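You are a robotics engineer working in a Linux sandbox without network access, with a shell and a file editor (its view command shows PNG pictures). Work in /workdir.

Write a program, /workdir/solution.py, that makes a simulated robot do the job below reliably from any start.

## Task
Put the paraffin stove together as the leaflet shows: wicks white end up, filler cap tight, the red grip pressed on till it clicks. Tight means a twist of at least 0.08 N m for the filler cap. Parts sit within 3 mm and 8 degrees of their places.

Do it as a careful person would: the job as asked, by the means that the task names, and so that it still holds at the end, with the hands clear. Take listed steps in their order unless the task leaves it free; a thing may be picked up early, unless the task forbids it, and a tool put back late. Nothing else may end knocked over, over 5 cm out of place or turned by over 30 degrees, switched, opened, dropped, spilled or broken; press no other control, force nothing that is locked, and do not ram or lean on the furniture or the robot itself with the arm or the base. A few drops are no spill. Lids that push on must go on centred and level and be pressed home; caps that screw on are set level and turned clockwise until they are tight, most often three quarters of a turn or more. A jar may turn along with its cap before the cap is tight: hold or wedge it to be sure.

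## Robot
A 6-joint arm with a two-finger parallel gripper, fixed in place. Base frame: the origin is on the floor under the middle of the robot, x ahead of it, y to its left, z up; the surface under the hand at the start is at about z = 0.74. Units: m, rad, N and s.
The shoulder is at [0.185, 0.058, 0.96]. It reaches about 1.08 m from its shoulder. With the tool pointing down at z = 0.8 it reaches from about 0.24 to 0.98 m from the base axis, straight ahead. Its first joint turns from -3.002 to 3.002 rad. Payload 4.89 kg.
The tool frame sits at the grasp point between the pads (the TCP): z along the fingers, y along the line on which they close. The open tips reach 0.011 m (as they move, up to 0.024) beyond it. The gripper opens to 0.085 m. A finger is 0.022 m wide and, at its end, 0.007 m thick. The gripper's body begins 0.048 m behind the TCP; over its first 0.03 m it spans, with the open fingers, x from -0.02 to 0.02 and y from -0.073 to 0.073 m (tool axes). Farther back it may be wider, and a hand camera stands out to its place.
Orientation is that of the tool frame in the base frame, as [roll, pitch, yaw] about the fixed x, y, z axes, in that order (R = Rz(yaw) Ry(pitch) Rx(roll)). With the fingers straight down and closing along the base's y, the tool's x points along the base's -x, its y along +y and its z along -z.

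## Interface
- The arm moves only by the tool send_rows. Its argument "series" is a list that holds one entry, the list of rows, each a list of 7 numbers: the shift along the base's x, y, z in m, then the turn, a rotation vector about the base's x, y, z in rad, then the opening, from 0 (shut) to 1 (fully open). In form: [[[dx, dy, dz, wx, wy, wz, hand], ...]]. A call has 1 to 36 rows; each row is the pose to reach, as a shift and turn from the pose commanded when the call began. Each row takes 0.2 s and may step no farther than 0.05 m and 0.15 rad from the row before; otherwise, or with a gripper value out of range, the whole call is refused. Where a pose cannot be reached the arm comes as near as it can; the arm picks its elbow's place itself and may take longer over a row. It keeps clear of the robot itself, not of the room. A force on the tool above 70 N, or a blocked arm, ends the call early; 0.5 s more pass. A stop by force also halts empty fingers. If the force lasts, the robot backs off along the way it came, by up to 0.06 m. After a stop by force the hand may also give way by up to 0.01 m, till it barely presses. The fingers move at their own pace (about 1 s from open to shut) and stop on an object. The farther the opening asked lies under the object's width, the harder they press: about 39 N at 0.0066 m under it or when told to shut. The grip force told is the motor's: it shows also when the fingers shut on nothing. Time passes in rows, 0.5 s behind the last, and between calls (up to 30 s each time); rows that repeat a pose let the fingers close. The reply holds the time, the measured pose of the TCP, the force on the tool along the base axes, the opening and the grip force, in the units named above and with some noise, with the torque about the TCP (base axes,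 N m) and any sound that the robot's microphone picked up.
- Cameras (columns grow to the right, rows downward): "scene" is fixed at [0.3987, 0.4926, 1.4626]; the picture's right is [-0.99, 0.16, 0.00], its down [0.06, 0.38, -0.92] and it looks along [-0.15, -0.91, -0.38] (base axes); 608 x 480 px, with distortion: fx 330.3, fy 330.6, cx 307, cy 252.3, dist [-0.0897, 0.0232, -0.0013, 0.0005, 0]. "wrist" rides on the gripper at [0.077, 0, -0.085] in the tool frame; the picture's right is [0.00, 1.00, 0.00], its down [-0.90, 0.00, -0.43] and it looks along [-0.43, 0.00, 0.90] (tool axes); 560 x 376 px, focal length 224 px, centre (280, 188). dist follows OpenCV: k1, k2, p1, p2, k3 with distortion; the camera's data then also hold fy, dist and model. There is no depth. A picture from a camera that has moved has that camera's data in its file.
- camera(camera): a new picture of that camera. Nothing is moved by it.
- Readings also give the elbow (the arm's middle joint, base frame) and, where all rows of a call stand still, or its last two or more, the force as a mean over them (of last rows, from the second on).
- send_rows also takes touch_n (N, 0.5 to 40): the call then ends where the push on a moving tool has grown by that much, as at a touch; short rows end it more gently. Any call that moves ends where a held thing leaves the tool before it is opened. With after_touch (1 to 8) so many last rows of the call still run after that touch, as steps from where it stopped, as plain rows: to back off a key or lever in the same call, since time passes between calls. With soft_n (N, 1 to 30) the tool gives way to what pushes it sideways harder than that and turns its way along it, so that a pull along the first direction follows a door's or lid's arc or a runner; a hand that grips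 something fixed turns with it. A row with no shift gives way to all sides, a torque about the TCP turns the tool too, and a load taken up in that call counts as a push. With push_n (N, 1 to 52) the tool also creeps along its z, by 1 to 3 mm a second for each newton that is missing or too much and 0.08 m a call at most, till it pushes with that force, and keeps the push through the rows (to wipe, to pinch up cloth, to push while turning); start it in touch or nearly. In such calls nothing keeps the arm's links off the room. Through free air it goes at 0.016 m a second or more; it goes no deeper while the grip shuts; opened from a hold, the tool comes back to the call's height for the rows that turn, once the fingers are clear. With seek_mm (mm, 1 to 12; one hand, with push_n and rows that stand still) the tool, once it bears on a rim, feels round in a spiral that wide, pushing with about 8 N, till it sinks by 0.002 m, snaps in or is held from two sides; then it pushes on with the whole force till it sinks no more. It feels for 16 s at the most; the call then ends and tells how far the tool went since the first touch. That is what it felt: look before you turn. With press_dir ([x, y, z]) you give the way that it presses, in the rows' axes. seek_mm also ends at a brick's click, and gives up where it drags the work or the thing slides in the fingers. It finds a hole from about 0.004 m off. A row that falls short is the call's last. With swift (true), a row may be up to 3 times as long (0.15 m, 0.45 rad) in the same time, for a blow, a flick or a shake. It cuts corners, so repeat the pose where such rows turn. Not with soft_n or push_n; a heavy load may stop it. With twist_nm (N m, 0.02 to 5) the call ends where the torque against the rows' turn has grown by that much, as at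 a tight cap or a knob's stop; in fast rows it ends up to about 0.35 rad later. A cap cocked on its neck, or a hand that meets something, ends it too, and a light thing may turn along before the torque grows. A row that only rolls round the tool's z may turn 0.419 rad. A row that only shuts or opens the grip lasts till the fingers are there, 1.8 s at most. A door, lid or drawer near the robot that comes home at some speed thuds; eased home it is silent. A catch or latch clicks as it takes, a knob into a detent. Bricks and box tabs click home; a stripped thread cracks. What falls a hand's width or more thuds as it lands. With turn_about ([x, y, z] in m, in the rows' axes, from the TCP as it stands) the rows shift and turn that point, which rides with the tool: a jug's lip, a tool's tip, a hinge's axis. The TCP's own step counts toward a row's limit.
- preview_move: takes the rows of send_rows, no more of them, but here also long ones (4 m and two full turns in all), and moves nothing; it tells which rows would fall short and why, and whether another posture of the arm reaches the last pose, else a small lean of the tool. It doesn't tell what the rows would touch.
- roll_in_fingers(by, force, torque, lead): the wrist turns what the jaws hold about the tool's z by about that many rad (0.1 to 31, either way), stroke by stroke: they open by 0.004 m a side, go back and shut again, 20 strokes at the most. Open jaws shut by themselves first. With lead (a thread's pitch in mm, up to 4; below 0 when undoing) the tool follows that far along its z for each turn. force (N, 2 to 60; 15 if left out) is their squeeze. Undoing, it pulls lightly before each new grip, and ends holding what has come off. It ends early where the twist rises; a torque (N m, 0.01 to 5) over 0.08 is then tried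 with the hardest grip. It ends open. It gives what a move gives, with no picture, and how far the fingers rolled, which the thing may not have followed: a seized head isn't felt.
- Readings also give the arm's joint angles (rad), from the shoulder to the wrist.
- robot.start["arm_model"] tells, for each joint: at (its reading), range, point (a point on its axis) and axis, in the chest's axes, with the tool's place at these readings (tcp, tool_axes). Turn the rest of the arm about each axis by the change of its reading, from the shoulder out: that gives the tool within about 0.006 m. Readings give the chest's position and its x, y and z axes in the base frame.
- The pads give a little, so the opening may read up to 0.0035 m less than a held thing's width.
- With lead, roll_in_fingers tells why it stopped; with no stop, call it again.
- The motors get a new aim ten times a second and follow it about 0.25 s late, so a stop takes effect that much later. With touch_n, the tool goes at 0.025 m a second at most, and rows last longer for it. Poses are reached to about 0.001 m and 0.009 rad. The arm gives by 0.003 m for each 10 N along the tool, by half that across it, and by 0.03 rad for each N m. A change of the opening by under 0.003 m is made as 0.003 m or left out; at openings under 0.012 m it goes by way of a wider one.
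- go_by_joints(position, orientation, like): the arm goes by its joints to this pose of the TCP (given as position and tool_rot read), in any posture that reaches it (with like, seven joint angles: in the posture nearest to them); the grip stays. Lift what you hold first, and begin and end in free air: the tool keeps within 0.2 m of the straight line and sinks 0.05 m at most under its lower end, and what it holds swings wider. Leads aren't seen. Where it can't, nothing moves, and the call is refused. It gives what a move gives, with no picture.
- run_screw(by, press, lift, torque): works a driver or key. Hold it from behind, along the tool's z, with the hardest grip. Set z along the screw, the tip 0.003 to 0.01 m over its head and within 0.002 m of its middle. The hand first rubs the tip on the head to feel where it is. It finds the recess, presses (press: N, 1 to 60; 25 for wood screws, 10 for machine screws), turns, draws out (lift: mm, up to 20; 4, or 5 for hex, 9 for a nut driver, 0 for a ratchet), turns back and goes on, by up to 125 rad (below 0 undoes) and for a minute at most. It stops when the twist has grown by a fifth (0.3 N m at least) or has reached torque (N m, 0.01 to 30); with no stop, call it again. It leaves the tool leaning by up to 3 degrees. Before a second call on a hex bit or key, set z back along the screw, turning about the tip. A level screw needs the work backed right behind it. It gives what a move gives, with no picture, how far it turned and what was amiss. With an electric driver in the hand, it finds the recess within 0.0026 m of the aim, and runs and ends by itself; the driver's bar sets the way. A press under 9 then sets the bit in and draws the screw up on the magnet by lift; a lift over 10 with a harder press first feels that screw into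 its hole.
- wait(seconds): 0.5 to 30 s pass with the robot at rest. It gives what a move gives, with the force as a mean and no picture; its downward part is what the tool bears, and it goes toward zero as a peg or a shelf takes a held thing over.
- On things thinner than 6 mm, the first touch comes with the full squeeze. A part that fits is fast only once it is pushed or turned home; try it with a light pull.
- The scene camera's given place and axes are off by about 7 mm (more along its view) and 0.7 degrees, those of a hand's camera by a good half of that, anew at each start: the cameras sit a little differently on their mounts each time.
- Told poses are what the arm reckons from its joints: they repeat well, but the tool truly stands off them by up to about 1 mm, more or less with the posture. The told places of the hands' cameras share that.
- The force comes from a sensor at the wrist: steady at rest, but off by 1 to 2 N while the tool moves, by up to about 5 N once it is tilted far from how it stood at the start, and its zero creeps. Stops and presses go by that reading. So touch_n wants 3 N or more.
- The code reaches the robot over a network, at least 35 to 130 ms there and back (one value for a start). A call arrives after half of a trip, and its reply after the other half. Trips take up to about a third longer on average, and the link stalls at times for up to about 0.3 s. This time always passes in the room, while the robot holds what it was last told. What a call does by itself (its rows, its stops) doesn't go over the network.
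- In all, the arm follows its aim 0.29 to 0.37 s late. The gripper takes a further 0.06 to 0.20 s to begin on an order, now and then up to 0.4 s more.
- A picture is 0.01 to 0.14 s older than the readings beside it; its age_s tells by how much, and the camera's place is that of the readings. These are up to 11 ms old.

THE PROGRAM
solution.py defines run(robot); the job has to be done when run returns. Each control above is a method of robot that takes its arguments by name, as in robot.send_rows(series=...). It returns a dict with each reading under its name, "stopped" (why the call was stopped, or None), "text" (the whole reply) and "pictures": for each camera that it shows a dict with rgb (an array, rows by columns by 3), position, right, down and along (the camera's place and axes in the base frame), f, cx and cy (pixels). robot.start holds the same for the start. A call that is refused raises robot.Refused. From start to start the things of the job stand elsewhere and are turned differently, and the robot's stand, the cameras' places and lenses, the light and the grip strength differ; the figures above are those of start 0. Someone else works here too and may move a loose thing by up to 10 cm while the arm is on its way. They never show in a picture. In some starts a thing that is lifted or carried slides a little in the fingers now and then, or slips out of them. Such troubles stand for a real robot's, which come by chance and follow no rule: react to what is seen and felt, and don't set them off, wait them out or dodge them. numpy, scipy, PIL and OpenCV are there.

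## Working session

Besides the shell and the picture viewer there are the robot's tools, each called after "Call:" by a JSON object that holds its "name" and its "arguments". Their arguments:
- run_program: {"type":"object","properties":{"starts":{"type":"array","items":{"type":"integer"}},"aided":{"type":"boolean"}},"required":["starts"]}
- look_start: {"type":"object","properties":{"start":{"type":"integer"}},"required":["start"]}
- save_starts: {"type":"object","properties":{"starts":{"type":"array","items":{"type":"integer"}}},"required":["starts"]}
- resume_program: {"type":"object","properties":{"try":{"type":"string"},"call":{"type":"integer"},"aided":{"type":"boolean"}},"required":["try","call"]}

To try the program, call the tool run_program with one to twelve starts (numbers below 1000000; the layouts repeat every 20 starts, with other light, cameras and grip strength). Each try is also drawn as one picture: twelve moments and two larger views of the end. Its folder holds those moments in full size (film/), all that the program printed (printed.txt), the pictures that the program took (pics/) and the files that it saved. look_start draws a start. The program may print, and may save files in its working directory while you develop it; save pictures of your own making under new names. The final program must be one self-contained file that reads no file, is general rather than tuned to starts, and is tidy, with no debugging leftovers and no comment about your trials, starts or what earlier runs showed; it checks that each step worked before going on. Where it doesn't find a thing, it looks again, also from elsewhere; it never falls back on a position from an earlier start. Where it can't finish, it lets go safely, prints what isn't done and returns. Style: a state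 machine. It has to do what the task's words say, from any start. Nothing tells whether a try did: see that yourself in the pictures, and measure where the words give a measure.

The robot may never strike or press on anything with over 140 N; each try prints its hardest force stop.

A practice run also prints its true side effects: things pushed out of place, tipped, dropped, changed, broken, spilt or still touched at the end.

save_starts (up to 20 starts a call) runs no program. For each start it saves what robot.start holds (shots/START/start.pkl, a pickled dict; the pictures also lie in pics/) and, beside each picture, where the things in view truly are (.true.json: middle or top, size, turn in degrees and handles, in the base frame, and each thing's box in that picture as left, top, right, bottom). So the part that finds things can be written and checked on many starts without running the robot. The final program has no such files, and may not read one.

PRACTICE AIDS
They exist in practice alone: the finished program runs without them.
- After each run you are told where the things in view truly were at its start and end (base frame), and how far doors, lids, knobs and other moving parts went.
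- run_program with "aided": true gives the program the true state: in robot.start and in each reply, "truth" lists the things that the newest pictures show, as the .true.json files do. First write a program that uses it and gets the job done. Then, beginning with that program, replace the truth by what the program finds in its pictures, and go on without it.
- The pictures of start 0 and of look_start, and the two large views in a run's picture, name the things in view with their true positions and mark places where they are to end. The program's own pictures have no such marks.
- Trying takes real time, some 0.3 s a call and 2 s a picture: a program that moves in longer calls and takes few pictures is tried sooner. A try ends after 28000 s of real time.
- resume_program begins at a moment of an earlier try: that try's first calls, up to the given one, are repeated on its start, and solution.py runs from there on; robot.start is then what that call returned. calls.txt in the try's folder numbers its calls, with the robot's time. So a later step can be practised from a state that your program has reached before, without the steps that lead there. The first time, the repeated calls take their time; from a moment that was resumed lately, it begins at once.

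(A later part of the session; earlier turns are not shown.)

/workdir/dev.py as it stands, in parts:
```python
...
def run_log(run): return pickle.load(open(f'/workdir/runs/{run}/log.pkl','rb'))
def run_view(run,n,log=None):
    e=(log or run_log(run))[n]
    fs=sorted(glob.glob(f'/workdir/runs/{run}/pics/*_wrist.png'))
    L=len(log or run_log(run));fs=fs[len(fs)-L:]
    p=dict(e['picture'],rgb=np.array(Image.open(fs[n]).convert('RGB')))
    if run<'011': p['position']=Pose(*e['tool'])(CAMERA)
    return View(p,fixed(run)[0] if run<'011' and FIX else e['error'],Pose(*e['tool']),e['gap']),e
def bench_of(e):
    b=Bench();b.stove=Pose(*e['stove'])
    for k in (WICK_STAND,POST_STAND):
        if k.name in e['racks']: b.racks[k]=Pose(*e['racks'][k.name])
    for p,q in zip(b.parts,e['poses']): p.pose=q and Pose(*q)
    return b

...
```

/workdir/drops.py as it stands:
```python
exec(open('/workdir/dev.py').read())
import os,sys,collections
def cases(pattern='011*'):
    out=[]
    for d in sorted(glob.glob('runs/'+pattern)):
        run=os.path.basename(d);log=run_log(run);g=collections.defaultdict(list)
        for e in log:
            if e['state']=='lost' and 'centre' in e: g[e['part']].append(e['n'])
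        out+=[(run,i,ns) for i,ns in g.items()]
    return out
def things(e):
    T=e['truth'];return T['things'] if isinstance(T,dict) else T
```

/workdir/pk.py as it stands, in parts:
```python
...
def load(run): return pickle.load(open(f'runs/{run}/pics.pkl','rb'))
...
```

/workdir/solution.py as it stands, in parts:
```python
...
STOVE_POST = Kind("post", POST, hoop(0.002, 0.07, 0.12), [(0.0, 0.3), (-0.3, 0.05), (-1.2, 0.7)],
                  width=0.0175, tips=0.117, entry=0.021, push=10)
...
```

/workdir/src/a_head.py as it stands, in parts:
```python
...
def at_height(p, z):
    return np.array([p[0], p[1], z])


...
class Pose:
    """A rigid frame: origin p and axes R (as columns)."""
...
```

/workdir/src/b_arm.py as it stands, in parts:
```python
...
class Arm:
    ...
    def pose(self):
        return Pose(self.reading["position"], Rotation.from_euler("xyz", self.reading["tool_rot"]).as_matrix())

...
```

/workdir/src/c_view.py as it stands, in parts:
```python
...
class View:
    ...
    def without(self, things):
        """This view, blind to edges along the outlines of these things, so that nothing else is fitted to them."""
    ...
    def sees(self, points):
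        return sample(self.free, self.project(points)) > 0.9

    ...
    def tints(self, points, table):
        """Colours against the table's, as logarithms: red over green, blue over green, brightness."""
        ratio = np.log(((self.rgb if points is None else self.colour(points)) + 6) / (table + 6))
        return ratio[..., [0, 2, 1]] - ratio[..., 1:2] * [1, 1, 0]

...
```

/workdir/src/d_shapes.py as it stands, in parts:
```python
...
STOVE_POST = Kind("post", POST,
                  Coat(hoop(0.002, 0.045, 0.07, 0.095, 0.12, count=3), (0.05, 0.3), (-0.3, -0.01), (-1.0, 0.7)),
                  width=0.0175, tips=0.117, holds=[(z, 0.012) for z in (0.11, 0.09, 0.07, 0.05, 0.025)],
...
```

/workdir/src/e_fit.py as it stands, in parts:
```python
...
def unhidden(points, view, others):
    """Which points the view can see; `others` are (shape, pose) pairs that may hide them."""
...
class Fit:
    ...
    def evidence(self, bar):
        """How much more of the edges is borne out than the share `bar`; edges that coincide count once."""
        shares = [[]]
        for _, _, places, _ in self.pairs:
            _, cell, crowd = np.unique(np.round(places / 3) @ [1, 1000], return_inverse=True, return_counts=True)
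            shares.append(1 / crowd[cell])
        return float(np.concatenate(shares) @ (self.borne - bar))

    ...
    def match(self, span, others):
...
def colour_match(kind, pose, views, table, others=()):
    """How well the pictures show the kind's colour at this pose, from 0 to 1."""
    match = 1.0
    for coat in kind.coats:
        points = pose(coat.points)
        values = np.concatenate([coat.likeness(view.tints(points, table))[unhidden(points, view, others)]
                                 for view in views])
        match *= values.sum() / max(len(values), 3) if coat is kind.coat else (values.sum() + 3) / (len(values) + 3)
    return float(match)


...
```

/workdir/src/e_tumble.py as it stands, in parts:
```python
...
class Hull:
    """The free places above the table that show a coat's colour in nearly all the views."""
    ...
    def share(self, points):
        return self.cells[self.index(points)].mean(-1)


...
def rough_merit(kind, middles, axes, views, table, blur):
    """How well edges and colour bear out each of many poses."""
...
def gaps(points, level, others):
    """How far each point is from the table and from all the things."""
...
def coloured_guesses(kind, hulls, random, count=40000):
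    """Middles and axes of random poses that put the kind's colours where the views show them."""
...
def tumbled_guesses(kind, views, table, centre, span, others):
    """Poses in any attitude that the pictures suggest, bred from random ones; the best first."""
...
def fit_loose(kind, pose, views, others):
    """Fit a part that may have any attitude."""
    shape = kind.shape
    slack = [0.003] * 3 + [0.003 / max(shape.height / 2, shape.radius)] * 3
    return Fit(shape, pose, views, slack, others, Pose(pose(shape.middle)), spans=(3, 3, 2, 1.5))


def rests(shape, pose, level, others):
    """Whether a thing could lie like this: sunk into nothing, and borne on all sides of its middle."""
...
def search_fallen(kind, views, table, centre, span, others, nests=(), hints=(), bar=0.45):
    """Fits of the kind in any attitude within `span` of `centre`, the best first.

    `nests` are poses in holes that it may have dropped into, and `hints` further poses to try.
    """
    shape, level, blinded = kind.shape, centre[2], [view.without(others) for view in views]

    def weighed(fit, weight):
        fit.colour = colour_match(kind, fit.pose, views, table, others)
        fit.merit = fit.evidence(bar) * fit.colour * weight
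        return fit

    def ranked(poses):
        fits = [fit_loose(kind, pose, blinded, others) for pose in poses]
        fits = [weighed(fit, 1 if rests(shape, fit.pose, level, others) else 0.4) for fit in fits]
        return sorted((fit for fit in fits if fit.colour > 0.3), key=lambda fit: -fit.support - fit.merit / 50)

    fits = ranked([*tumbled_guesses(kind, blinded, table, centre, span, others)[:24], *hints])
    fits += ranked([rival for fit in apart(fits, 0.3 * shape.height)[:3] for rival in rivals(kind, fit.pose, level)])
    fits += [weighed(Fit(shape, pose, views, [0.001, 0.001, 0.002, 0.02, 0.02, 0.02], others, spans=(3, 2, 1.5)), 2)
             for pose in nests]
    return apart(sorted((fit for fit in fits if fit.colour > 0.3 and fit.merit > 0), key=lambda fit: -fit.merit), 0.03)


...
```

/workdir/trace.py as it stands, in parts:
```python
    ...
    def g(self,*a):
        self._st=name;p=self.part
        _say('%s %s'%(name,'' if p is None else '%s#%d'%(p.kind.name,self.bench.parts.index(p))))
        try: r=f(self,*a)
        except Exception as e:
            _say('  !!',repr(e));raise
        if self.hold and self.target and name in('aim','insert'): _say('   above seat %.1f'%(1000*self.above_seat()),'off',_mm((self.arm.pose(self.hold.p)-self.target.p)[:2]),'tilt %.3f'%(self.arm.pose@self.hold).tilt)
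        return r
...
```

```bash
cd /workdir; cat > t28.py <<'E'
exec(open('/workdir/drops.py').read())
C=cases();TR=pickle.load(open('true2.pkl','rb'));LF=pickle.load(open('leaf.pkl','rb'))
for k in eval(sys.argv[1]):
    run,i,ns=C[k];log=run_log(run);e=log[ns[0]];b=bench_of(e);part=b.parts[i];kind=part.kind;V=[run_view(run,n,log)[0] for n in ns];sh=kind.shape
    b.leaflet=Pose(*LF[run][1:])
    for j,c in enumerate(C[:k]):
        if c[0]==run and j in TR and j!=31: b.parts[c[1]].pose=Pose(*TR[j][:2])
    others=b.things(part);c=at_height(e['centre'],b.level);po=Pose(*TR[k][:2]);B=[v.without(others) for v in V];tb=e['table']
    H=[Hull(co,B,tb,c,.35,others) for co in kind.coats];m,ax=coloured_guesses(kind,H,np.random.default_rng(1))
    def near(m,ax): return (np.linalg.norm(m-po(sh.middle),axis=1)<.02)&(abs(ax[:,:,2]@po.axis)>.98)
    G=tumbled_guesses(kind,B,tb,c,.35,others);gm=np.array([g(sh.middle) for g in G]);ga=np.array([g.R for g in G])
    f=fit_loose(kind,po,B,others)
    print(k,'places',len(H[0].places),'share %.2f'%H[0].share(po(kind.coat.points)),'guesses',len(m),'near',near(m,ax).sum(),'ranks',np.flatnonzero(near(gm,ga))[:5],
      'rough true',[round(float(rough_merit(kind,po(sh.middle)[None],po.R[None],B,tb,bl)[0]),3) for bl in (4,2,1)],'top',rough_merit(kind,gm[[0,10,23]],ga[[0,10,23]],B,tb,1).round(3),
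      'fit s%.2f e%.0f'%(f.support,f.evidence(.45)),'rests',rests(sh,f.pose,c[2],others),'gap %.1f'%(1000*gaps(f.pose(sh.cloud),c[2],others).min()))
E
python3 t28.py "[49,50,51,67,103]"
```

```text
49 places 203355 share 1.00 guesses 35646 near 19 ranks [150 151 156 161 164] rough true [0.225, 0.16, 0.106] top [0.212 0.195 0.186] fit s0.82 e61 rests True gap -0.5
50 places 154769 share 1.00 guesses 34700 near 7 ranks [26 46 68 73 90] rough true [0.219, 0.172, 0.168] top [0.225 0.204 0.193] fit s0.82 e76 rests True gap 1.6
51 places 160567 share 1.00 guesses 34397 near 22 ranks [ 6  7 12 15 18] rough true [0.203, 0.146, 0.115] top [0.212 0.178 0.157] fit s0.86 e80 rests True gap -0.5
67 places 150846 share 1.00 guesses 34833 near 45 ranks [ 14  25  92  94 100] rough true [0.233, 0.181, 0.141] top [0.202 0.187 0.183] fit s0.87 e76 rests True gap -1.5
103 places 263623 share 1.00 guesses 36235 near 22 ranks [17 33 36 48 50] rough true [0.249, 0.183, 0.13] top [0.23  0.213 0.196] fit s0.80 e76 rests True gap 0.3
```

```bash
cd /workdir; cat > t29b.py <<'E'
exec(open('/workdir/drops.py').read())
C=cases();TR=pickle.load(open('true2.pkl','rb'));kind=STOVE_POST;A=[];B=[]
for k in [32,33,49,50,51,67,103,104]:
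    run,i,ns=C[k];log=run_log(run);e=log[ns[0]];po=Pose(*TR[k][:2])
    for n in ns:
        v=run_view(run,n,log)[0];p=po(kind.coat.points);A+=list(v.tints(p,e['table'])[v.sees(p)])
for d in sorted(glob.glob('runs/010*')):
    run=os.path.basename(d);log=run_log(run)
    for e in log:
        if e['part'] in(14,15,16) and e['state'] in('approach','check'):
            v=run_view(run,e['n'],log)[0];b=bench_of(e);p=b.parts[e['part']].pose(kind.coat.points);B+=list(v.tints(p,e['table'])[unhidden(p,v,b.things(b.parts[e['part']]))])
for X in (A,B): print(len(X),np.percentile(X,[3,10,50,90,97],axis=0).T.round(2))
E
python3 t29b.py
```

```text
459 [[ 0.06  0.08  0.11  0.13  0.14]
 [-0.1  -0.08 -0.05 -0.01  0.02]
 [-0.51 -0.34  0.09  0.29  0.37]]
608 [[-0.08 -0.05  0.11  0.29  0.31]
 [-0.36 -0.33 -0.09 -0.03  0.  ]
 [-1.07 -0.59 -0.36 -0.17 -0.11]]
```

```bash
cd /workdir; python3 - <<'E'
s=open('src/d_shapes.py').read()
s=s.replace("(0.05, 0.3), (-0.3, -0.01), (-1.0, 0.7))","(0.08, 0.14), (-0.09, 0.0), (-0.45, 0.45))")
open('src/d_shapes.py','w').write(s)
s=open('src/e_fit.py').read()
s=s.replace('''    match = 1.0
    for coat''','''    match = 1.0
    if kind is STOVE_POST and pose.tilt < 0.2:
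        return match  # a standing post mirrors the things round it and has no colour of its own
    for coat''')
open('src/e_fit.py','w').write(s)
s=open('src/e_tumble.py').read()
s=s.replace("span, others)[:24], *hints]","span, others)[:80 if kind.rod else 24], *hints]")
open('src/e_tumble.py','w').write(s)
E
time timeout 570 python3 t25.py "[14,15,16]"; python3 t28.py "[49,50,51,67,103]"
```

```text
32 post s0.60 c1.00 e27 t89 ; 33 post s0.72 c1.00 e55 t89 ; 34 post s0.67 c1.00 e81 t0 ; 49 post s0.81 c0.91 e55 t88 ; 50 post s0.82 c0.93 e68 t65 ; 51 post s0.85 c0.93 e73 t89 ; 67 post s0.87 c0.97 e74 t87 ; 68 post s0.62 c0.92 e21 t85 | d 9 t88 XX (other s0.83 e19) ; 103 post s0.79 c1.00 e72 t89 (other s0.76 e70) ; 104 post s0.83 c1.00 e89 t89 (other s0.82 e61) ; 49 places 15586 share 1.00 guesses 28837 near 146 ranks [0 1 2 3 5] rough true [0.215, 0.153, 0.101] top [0.14  0.119 0.113] fit s0.82 e61 rests True gap -0.5
50 places 9111 share 1.00 guesses 22738 near 42 ranks [4 5 6 7 8] rough true [0.213, 0.167, 0.163] top [0.187 0.165 0.143] fit s0.82 e76 rests True gap 1.6
51 places 7632 share 1.00 guesses 18857 near 348 ranks [3 4 5 6 8] rough true [0.188, 0.136, 0.106] top [0.186 0.142 0.127] fit s0.86 e80 rests True gap -0.5
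67 places 16246 share 1.00 guesses 26236 near 186 ranks [0 1 2 6 8] rough true [0.23, 0.178, 0.139] top [0.169 0.137 0.113] fit s0.87 e76 rests True gap -1.5
103 places 19505 share 1.00 guesses 25351 near 194 ranks [ 7  8  9 16 22] rough true [0.248, 0.182, 0.129] top [0.204 0.181 0.162] fit s0.80 e76 rests True gap 0.3
real	1m55.208s
user	3m36.280s
sys	0m3.805s
```

```bash
cd /workdir; python3 - <<'E'
import glob,re,collections,numpy as np
D=collections.defaultdict(list);I=collections.defaultdict(list)
for f in sorted(glob.glob('runs/01[01]*/trace.txt')):
    st=None
    for l in open(f):
        if l[0]!=' ': st=l.split('#')[0].strip()
        m=re.match(r'\s+fit (\w+) sup ([\d.]+) (\d+) \[(.*?)\]',l)
        if m and st.startswith('check'): D[st].append([float(m[2]),int(m[3])]+[float(x) for x in m[4].split()])
        m=re.match(r'\s+above seat ([-\d.]+)',l)
        if m and st.startswith('insert'): I[st].append(float(m[1]))
for k,v in D.items():
    v=np.array(v);print(k,len(v),'sup',np.percentile(v[:,0],[0,10,50]).round(2),'n',int(v[:,1].min()),'max|d|',abs(v[:,2:]).max(0))
for k,v in I.items(): print(k,np.percentile(v,[0,10,50,90,100]).round(1))
E
sed -n '/^insert filler/,/^approach wick/p' runs/010_start27/trace.txt | cut -c1-330; sed -n '/^take wick#2/,/^approach wick#3/p' runs/010_start27/trace.txt | cut -c1-150; grep -h "rolled" runs/010*/trace.txt | cut -c60-260 | head -8
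```

```text
check filler cap 11 sup [0.59 0.62 0.78] n 37 max|d| [1.5 1.7 2.  1.1 1.2 0. ]
check red grip 11 sup [0.62 0.63 0.79] n 29 max|d| [0.7 1.3 0.9 1.8 0.9 0. ]
check wick 123 sup [0.75 0.89 0.94] n 27 max|d| [0.8 0.6 0.9 3.  4.2 0. ]
check small sleeve 14 sup [0.88 0.88 0.94] n 147 max|d| [0.6 0.8 0.7 8.5 3.5 0. ]
check flame spreader 15 sup [0.43 0.68 0.81] n 64 max|d| [1.  1.  1.4 7.2 9.2 0. ]
check large sleeve 14 sup [0.74 0.78 0.89] n 168 max|d| [0.9 0.8 0.6 6.3 4.9 0. ]
check heat shield 14 sup [0.66 0.69 0.75] n 164 max|d| [1.1 0.8 1.1 9.6 5.9 0. ]
check post 27 sup [0.55 0.82 0.91] n 67 max|d| [0.6 0.6 2.4 3.1 4.8 0. ]
check pot ring 9 sup [0.75 0.75 0.76] n 169 max|d| [0.5 0.7 0.9 6.9 4.9 9.2]
insert filler cap [2.9 2.9 3.3 3.5 3.7]
insert red grip [-0.2  0.5  1.8  2.   2.1]
insert wick [-0.8 -0.4 -0.1  0.1  7.5]
insert small sleeve [-0.7 -0.5 -0.2 -0.   0.1]
insert flame spreader [-7.9 -1.3 -1.  -0.7 -0.6]
insert large sleeve [-0.7 -0.6 -0.2  0.5  1.7]
insert heat shield [-0.6 -0.6 -0.2  0.9  2.6]
insert post [-0.4 -0.3 -0.1  0.3  0.4]
insert pot ring [-0.3 -0.1  0.2  0.6  0.8]
insert filler cap#0
      t58.4 [518.1 -644.3 826.6] F [1.0, -0.1, 0.7] gap 34.1 TOUCH
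   above seat 3.2 off [-0.4 0.0] tilt 0.005
tighten filler cap#0
      t89.9 [518.6 -644.3 824.4] F [0.1, -0.5, 0.2] gap 50.7 fingers rolled: 7.994 | strokes: 4
      t127.1 [518.4 -645.3 823.7] F [0.4, -0.2, -0.4] gap 51.2 fingers rolled: 4.224 | strokes: 4 | stopped: the twist at the wrist rose to the torque asked for
release filler cap#0
      t128.8 [518.2 -645.0 855.5] F [0.0, 0.2, -0.4] gap 51.2 
check filler cap#0
   pic 8
     fit CAP sup 0.84 37 [-1.5 1.1 0.1 -0.8 -0.7 -0.0] 
     colour 1.00
approach red grip#1
      t132.3 [321.5 -579.7 811.6] F [0.4, 0.2, 0.2] gap 38.0 
   pic 9
     fit GRIP sup 0.97 34 [-0.2 -0.2 0.0 0.0 0.0 0.0] 
     colour 1.00
take red grip#1
      t133.5 [321.1 -579.4 794.7] F [0.0, 0.2, 0.8] gap 38.0 
      t135.6 [321.2 -579.5 769.4] F [0.2, 0.4, -0.2] gap 38.0 
      t137.0 [321.2 -579.5 769.5] F [-0.0, 0.2, -0.4] gap 21.6 
carry red grip#1
      t138.3 [321.1 -579.3 784.0] F [-0.1, -0.6, -0.5] gap 21.6 
      t142.0 [457.8 -416.1 872.4] F [1.0, 0.3, 0.3] gap 21.6 
aim red grip#1
   pic 10
     fit GRIP sup 0.80 15 [-0.1 -0.0 0.0 -0.0 -3.2 0.0] 
     fit STOVE sup 0.63 79 [0.0 -0.3 0.0 0.0 0.0 -0.5] 
      t143.2 [458.2 -417.4 872.5] F [1.0, 0.3, 0.1] gap 21.6 
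      t144.4 [458.0 -416.4 872.5] F [0.0, 0.1, -0.3] gap 21.6 
   above seat 35.5 off [-0.2 0.3] tilt 0.003
insert red grip#1
      t148.0 [458.3 -416.1 837.6] F [0.7, 0.6, -1.3] gap 21.6 heard: snap | TOUCH
   above seat 0.6 off [0.1 0.5] tilt 0.005
release red grip#1
      t149.7 [458.2 -416.2 838.5] F [1.0, 0.2, 0.0] gap 29.6 
      t151.6 [458.1 -416.0 876.1] F [-0.4, -0.2, -0.7] gap 29.6 
press red grip#1
      t152.7 [458.8 -417.2 873.7] F [0.2, 0.6, -0.9] gap 0.0 
      t153.6 [458.7 -417.1 873.8] F [0.0, 0.5, -0.6] gap 0.0 
      t155.2 [458.6 -417.2 903.2] F [0.9, 0.2, 0.2] gap 0.0 
check red grip#1
   pic 11
     fit GRIP sup 0.88 34 [0.3 0.5 0.3 0.6 -0.3 -0.0] 
     colour 1.00
approach wick#2
take wick#2
      t160.2 [612.0 -280.4 830.6] F [0.3, -0.3, 0.4] gap 22.9 
      t162.0 [612.1 -280.5 808.1] F [0.6, -0.1, 1.5] gap 22.9 
      t163.5 [612.1 -280.5 808.1] F [0.9, 0.0, 1.4] gap 10.4 
carry wick#2
      t165.6 [611.8 -280.3 848.0] F [1.3, 0.8, -0.3] gap 10.4 
      t169.5 [512.4 -495.4 927.1] F [0.2, -0.1, 0.2] gap 10.4 
aim wick#2
     TRUE-held [-0.5 0.8 -0.9] tilt 1
   pic 13
     fit WICK sup 0.90 40 [0.2 -0.1 0.1 1.6 -1.7 -0.0] 
     fit STOVE sup 0.94 495 [-0.5 0.2 0.0 0.0 0.0 -3.2] 
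      t170.7 [512.3 -495.3 926.8] F [0.3, 0.0, 0.1] gap 10.4 
   above seat 63.6 off [0.0 -0.5] tilt 0.002
insert wick#2
      t176.6 [512.6 -495.4 863.0] F [0.0, 0.3, 0.3] gap 10.4 TOUCH
   above seat -0.2 off [0.3 -0.6] tilt 0.002
release wick#2
      t177.9 [512.6 -495.4 863.0] F [-0.0, 0.0, -0.2] gap 18.7 
      t179.8 [512.2 -494.5 896.4] F [-0.1, 0.9, -0.4] gap 18.7 
check wick#2
   pic 14
     fit WICK sup 0.94 36 [-0.0 -0.1 0.3 0.6 1.0 0.0] 
     colour 1.00
approach wick#3
7 fingers rolled: 7.994 | strokes: 4
1.2 fingers rolled: 4.224 | strokes: 4 | stopped: the twist at the wrist rose to the torque asked for
7 fingers rolled: 7.994 | strokes: 4
.1 fingers rolled: 4.8 | strokes: 4 | stopped: the twist at the wrist rose to the torque asked for
.0 fingers rolled: 7.994 | strokes: 4
9.6 fingers rolled: 4.608 | strokes: 4 | stopped: the twist at the wrist rose to the torque asked for
.0 fingers rolled: 7.994 | strokes: 4
.0 fingers rolled: 4.468 | strokes: 4 | stopped: the twist at the wrist rose to the torque asked for
```

```bash
cd /workdir; python3 - <<'E'
import pickle
s=pickle.load(open('shots/1/start.pkl','rb'));m=s['arm_model']
print(m['range']);print(m['at'],s['joint angles']);print(m['point']);print(m['axis']);print(s['position'],s['tool_rot'])
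E
sed -n '/^insert filler/,/^approach red/p' runs/009_start26/trace.txt | cut -c1-260 | head -20; cat runs/010*/trace.txt | grep "fit STOVE" | awk '{print $4,$5}' | sort -n | head -8 | tr '\n' ';'; cp -r src src_old
```

```text
[[-2.96706, 2.96706], [-1.65806, 1.95477], [0.0, 0.0], [0.03491, 2.86234], [-1.15192, 4.76475], [-2.96706, 2.96706], [-3.05433, 3.05433]]
[-0.45274, 0.18082, 0.0, 1.69105, 1.87221, 1.57097, -0.45274] [-0.452, 0.182, 0.0, 1.691, 1.873, 1.571, -0.452]
[[0.06, 0.0, 0.0], [0.1204, 0.1241, 0.0], [0.1204, 0.1241, 0.0], [0.1318, -0.0271, 0.4181], [0.4685, -0.1909, 0.3019], [0.524, -0.0766, 0.3019], [0.614, -0.1204, 0.2019]]
[[0.0, 0.0, 1.0], [0.4374, 0.8993, 0.0], [0.0, 0.0, 0.0], [0.4374, 0.8993, 0.0], [-0.4374, -0.8993, 0.0], [-0.8993, 0.4374, -0.0005], [0.0004, -0.0003, -1.0]]
[0.6139, -0.1206, 1.02] [3.141, 0.0, -3.141]
insert filler cap#0
      t64.2 [660.4 -574.3 829.5] F [0.3, 0.8, -1.4] gap 33.6 TOUCH
  !! Trouble('the filler cap stopped 0.0068 m above its seat')
recover filler cap#0
0.47 264;0.47 80;0.50 273;0.51 270;0.52 140;0.52 162;0.54 160;0.55 80;
```

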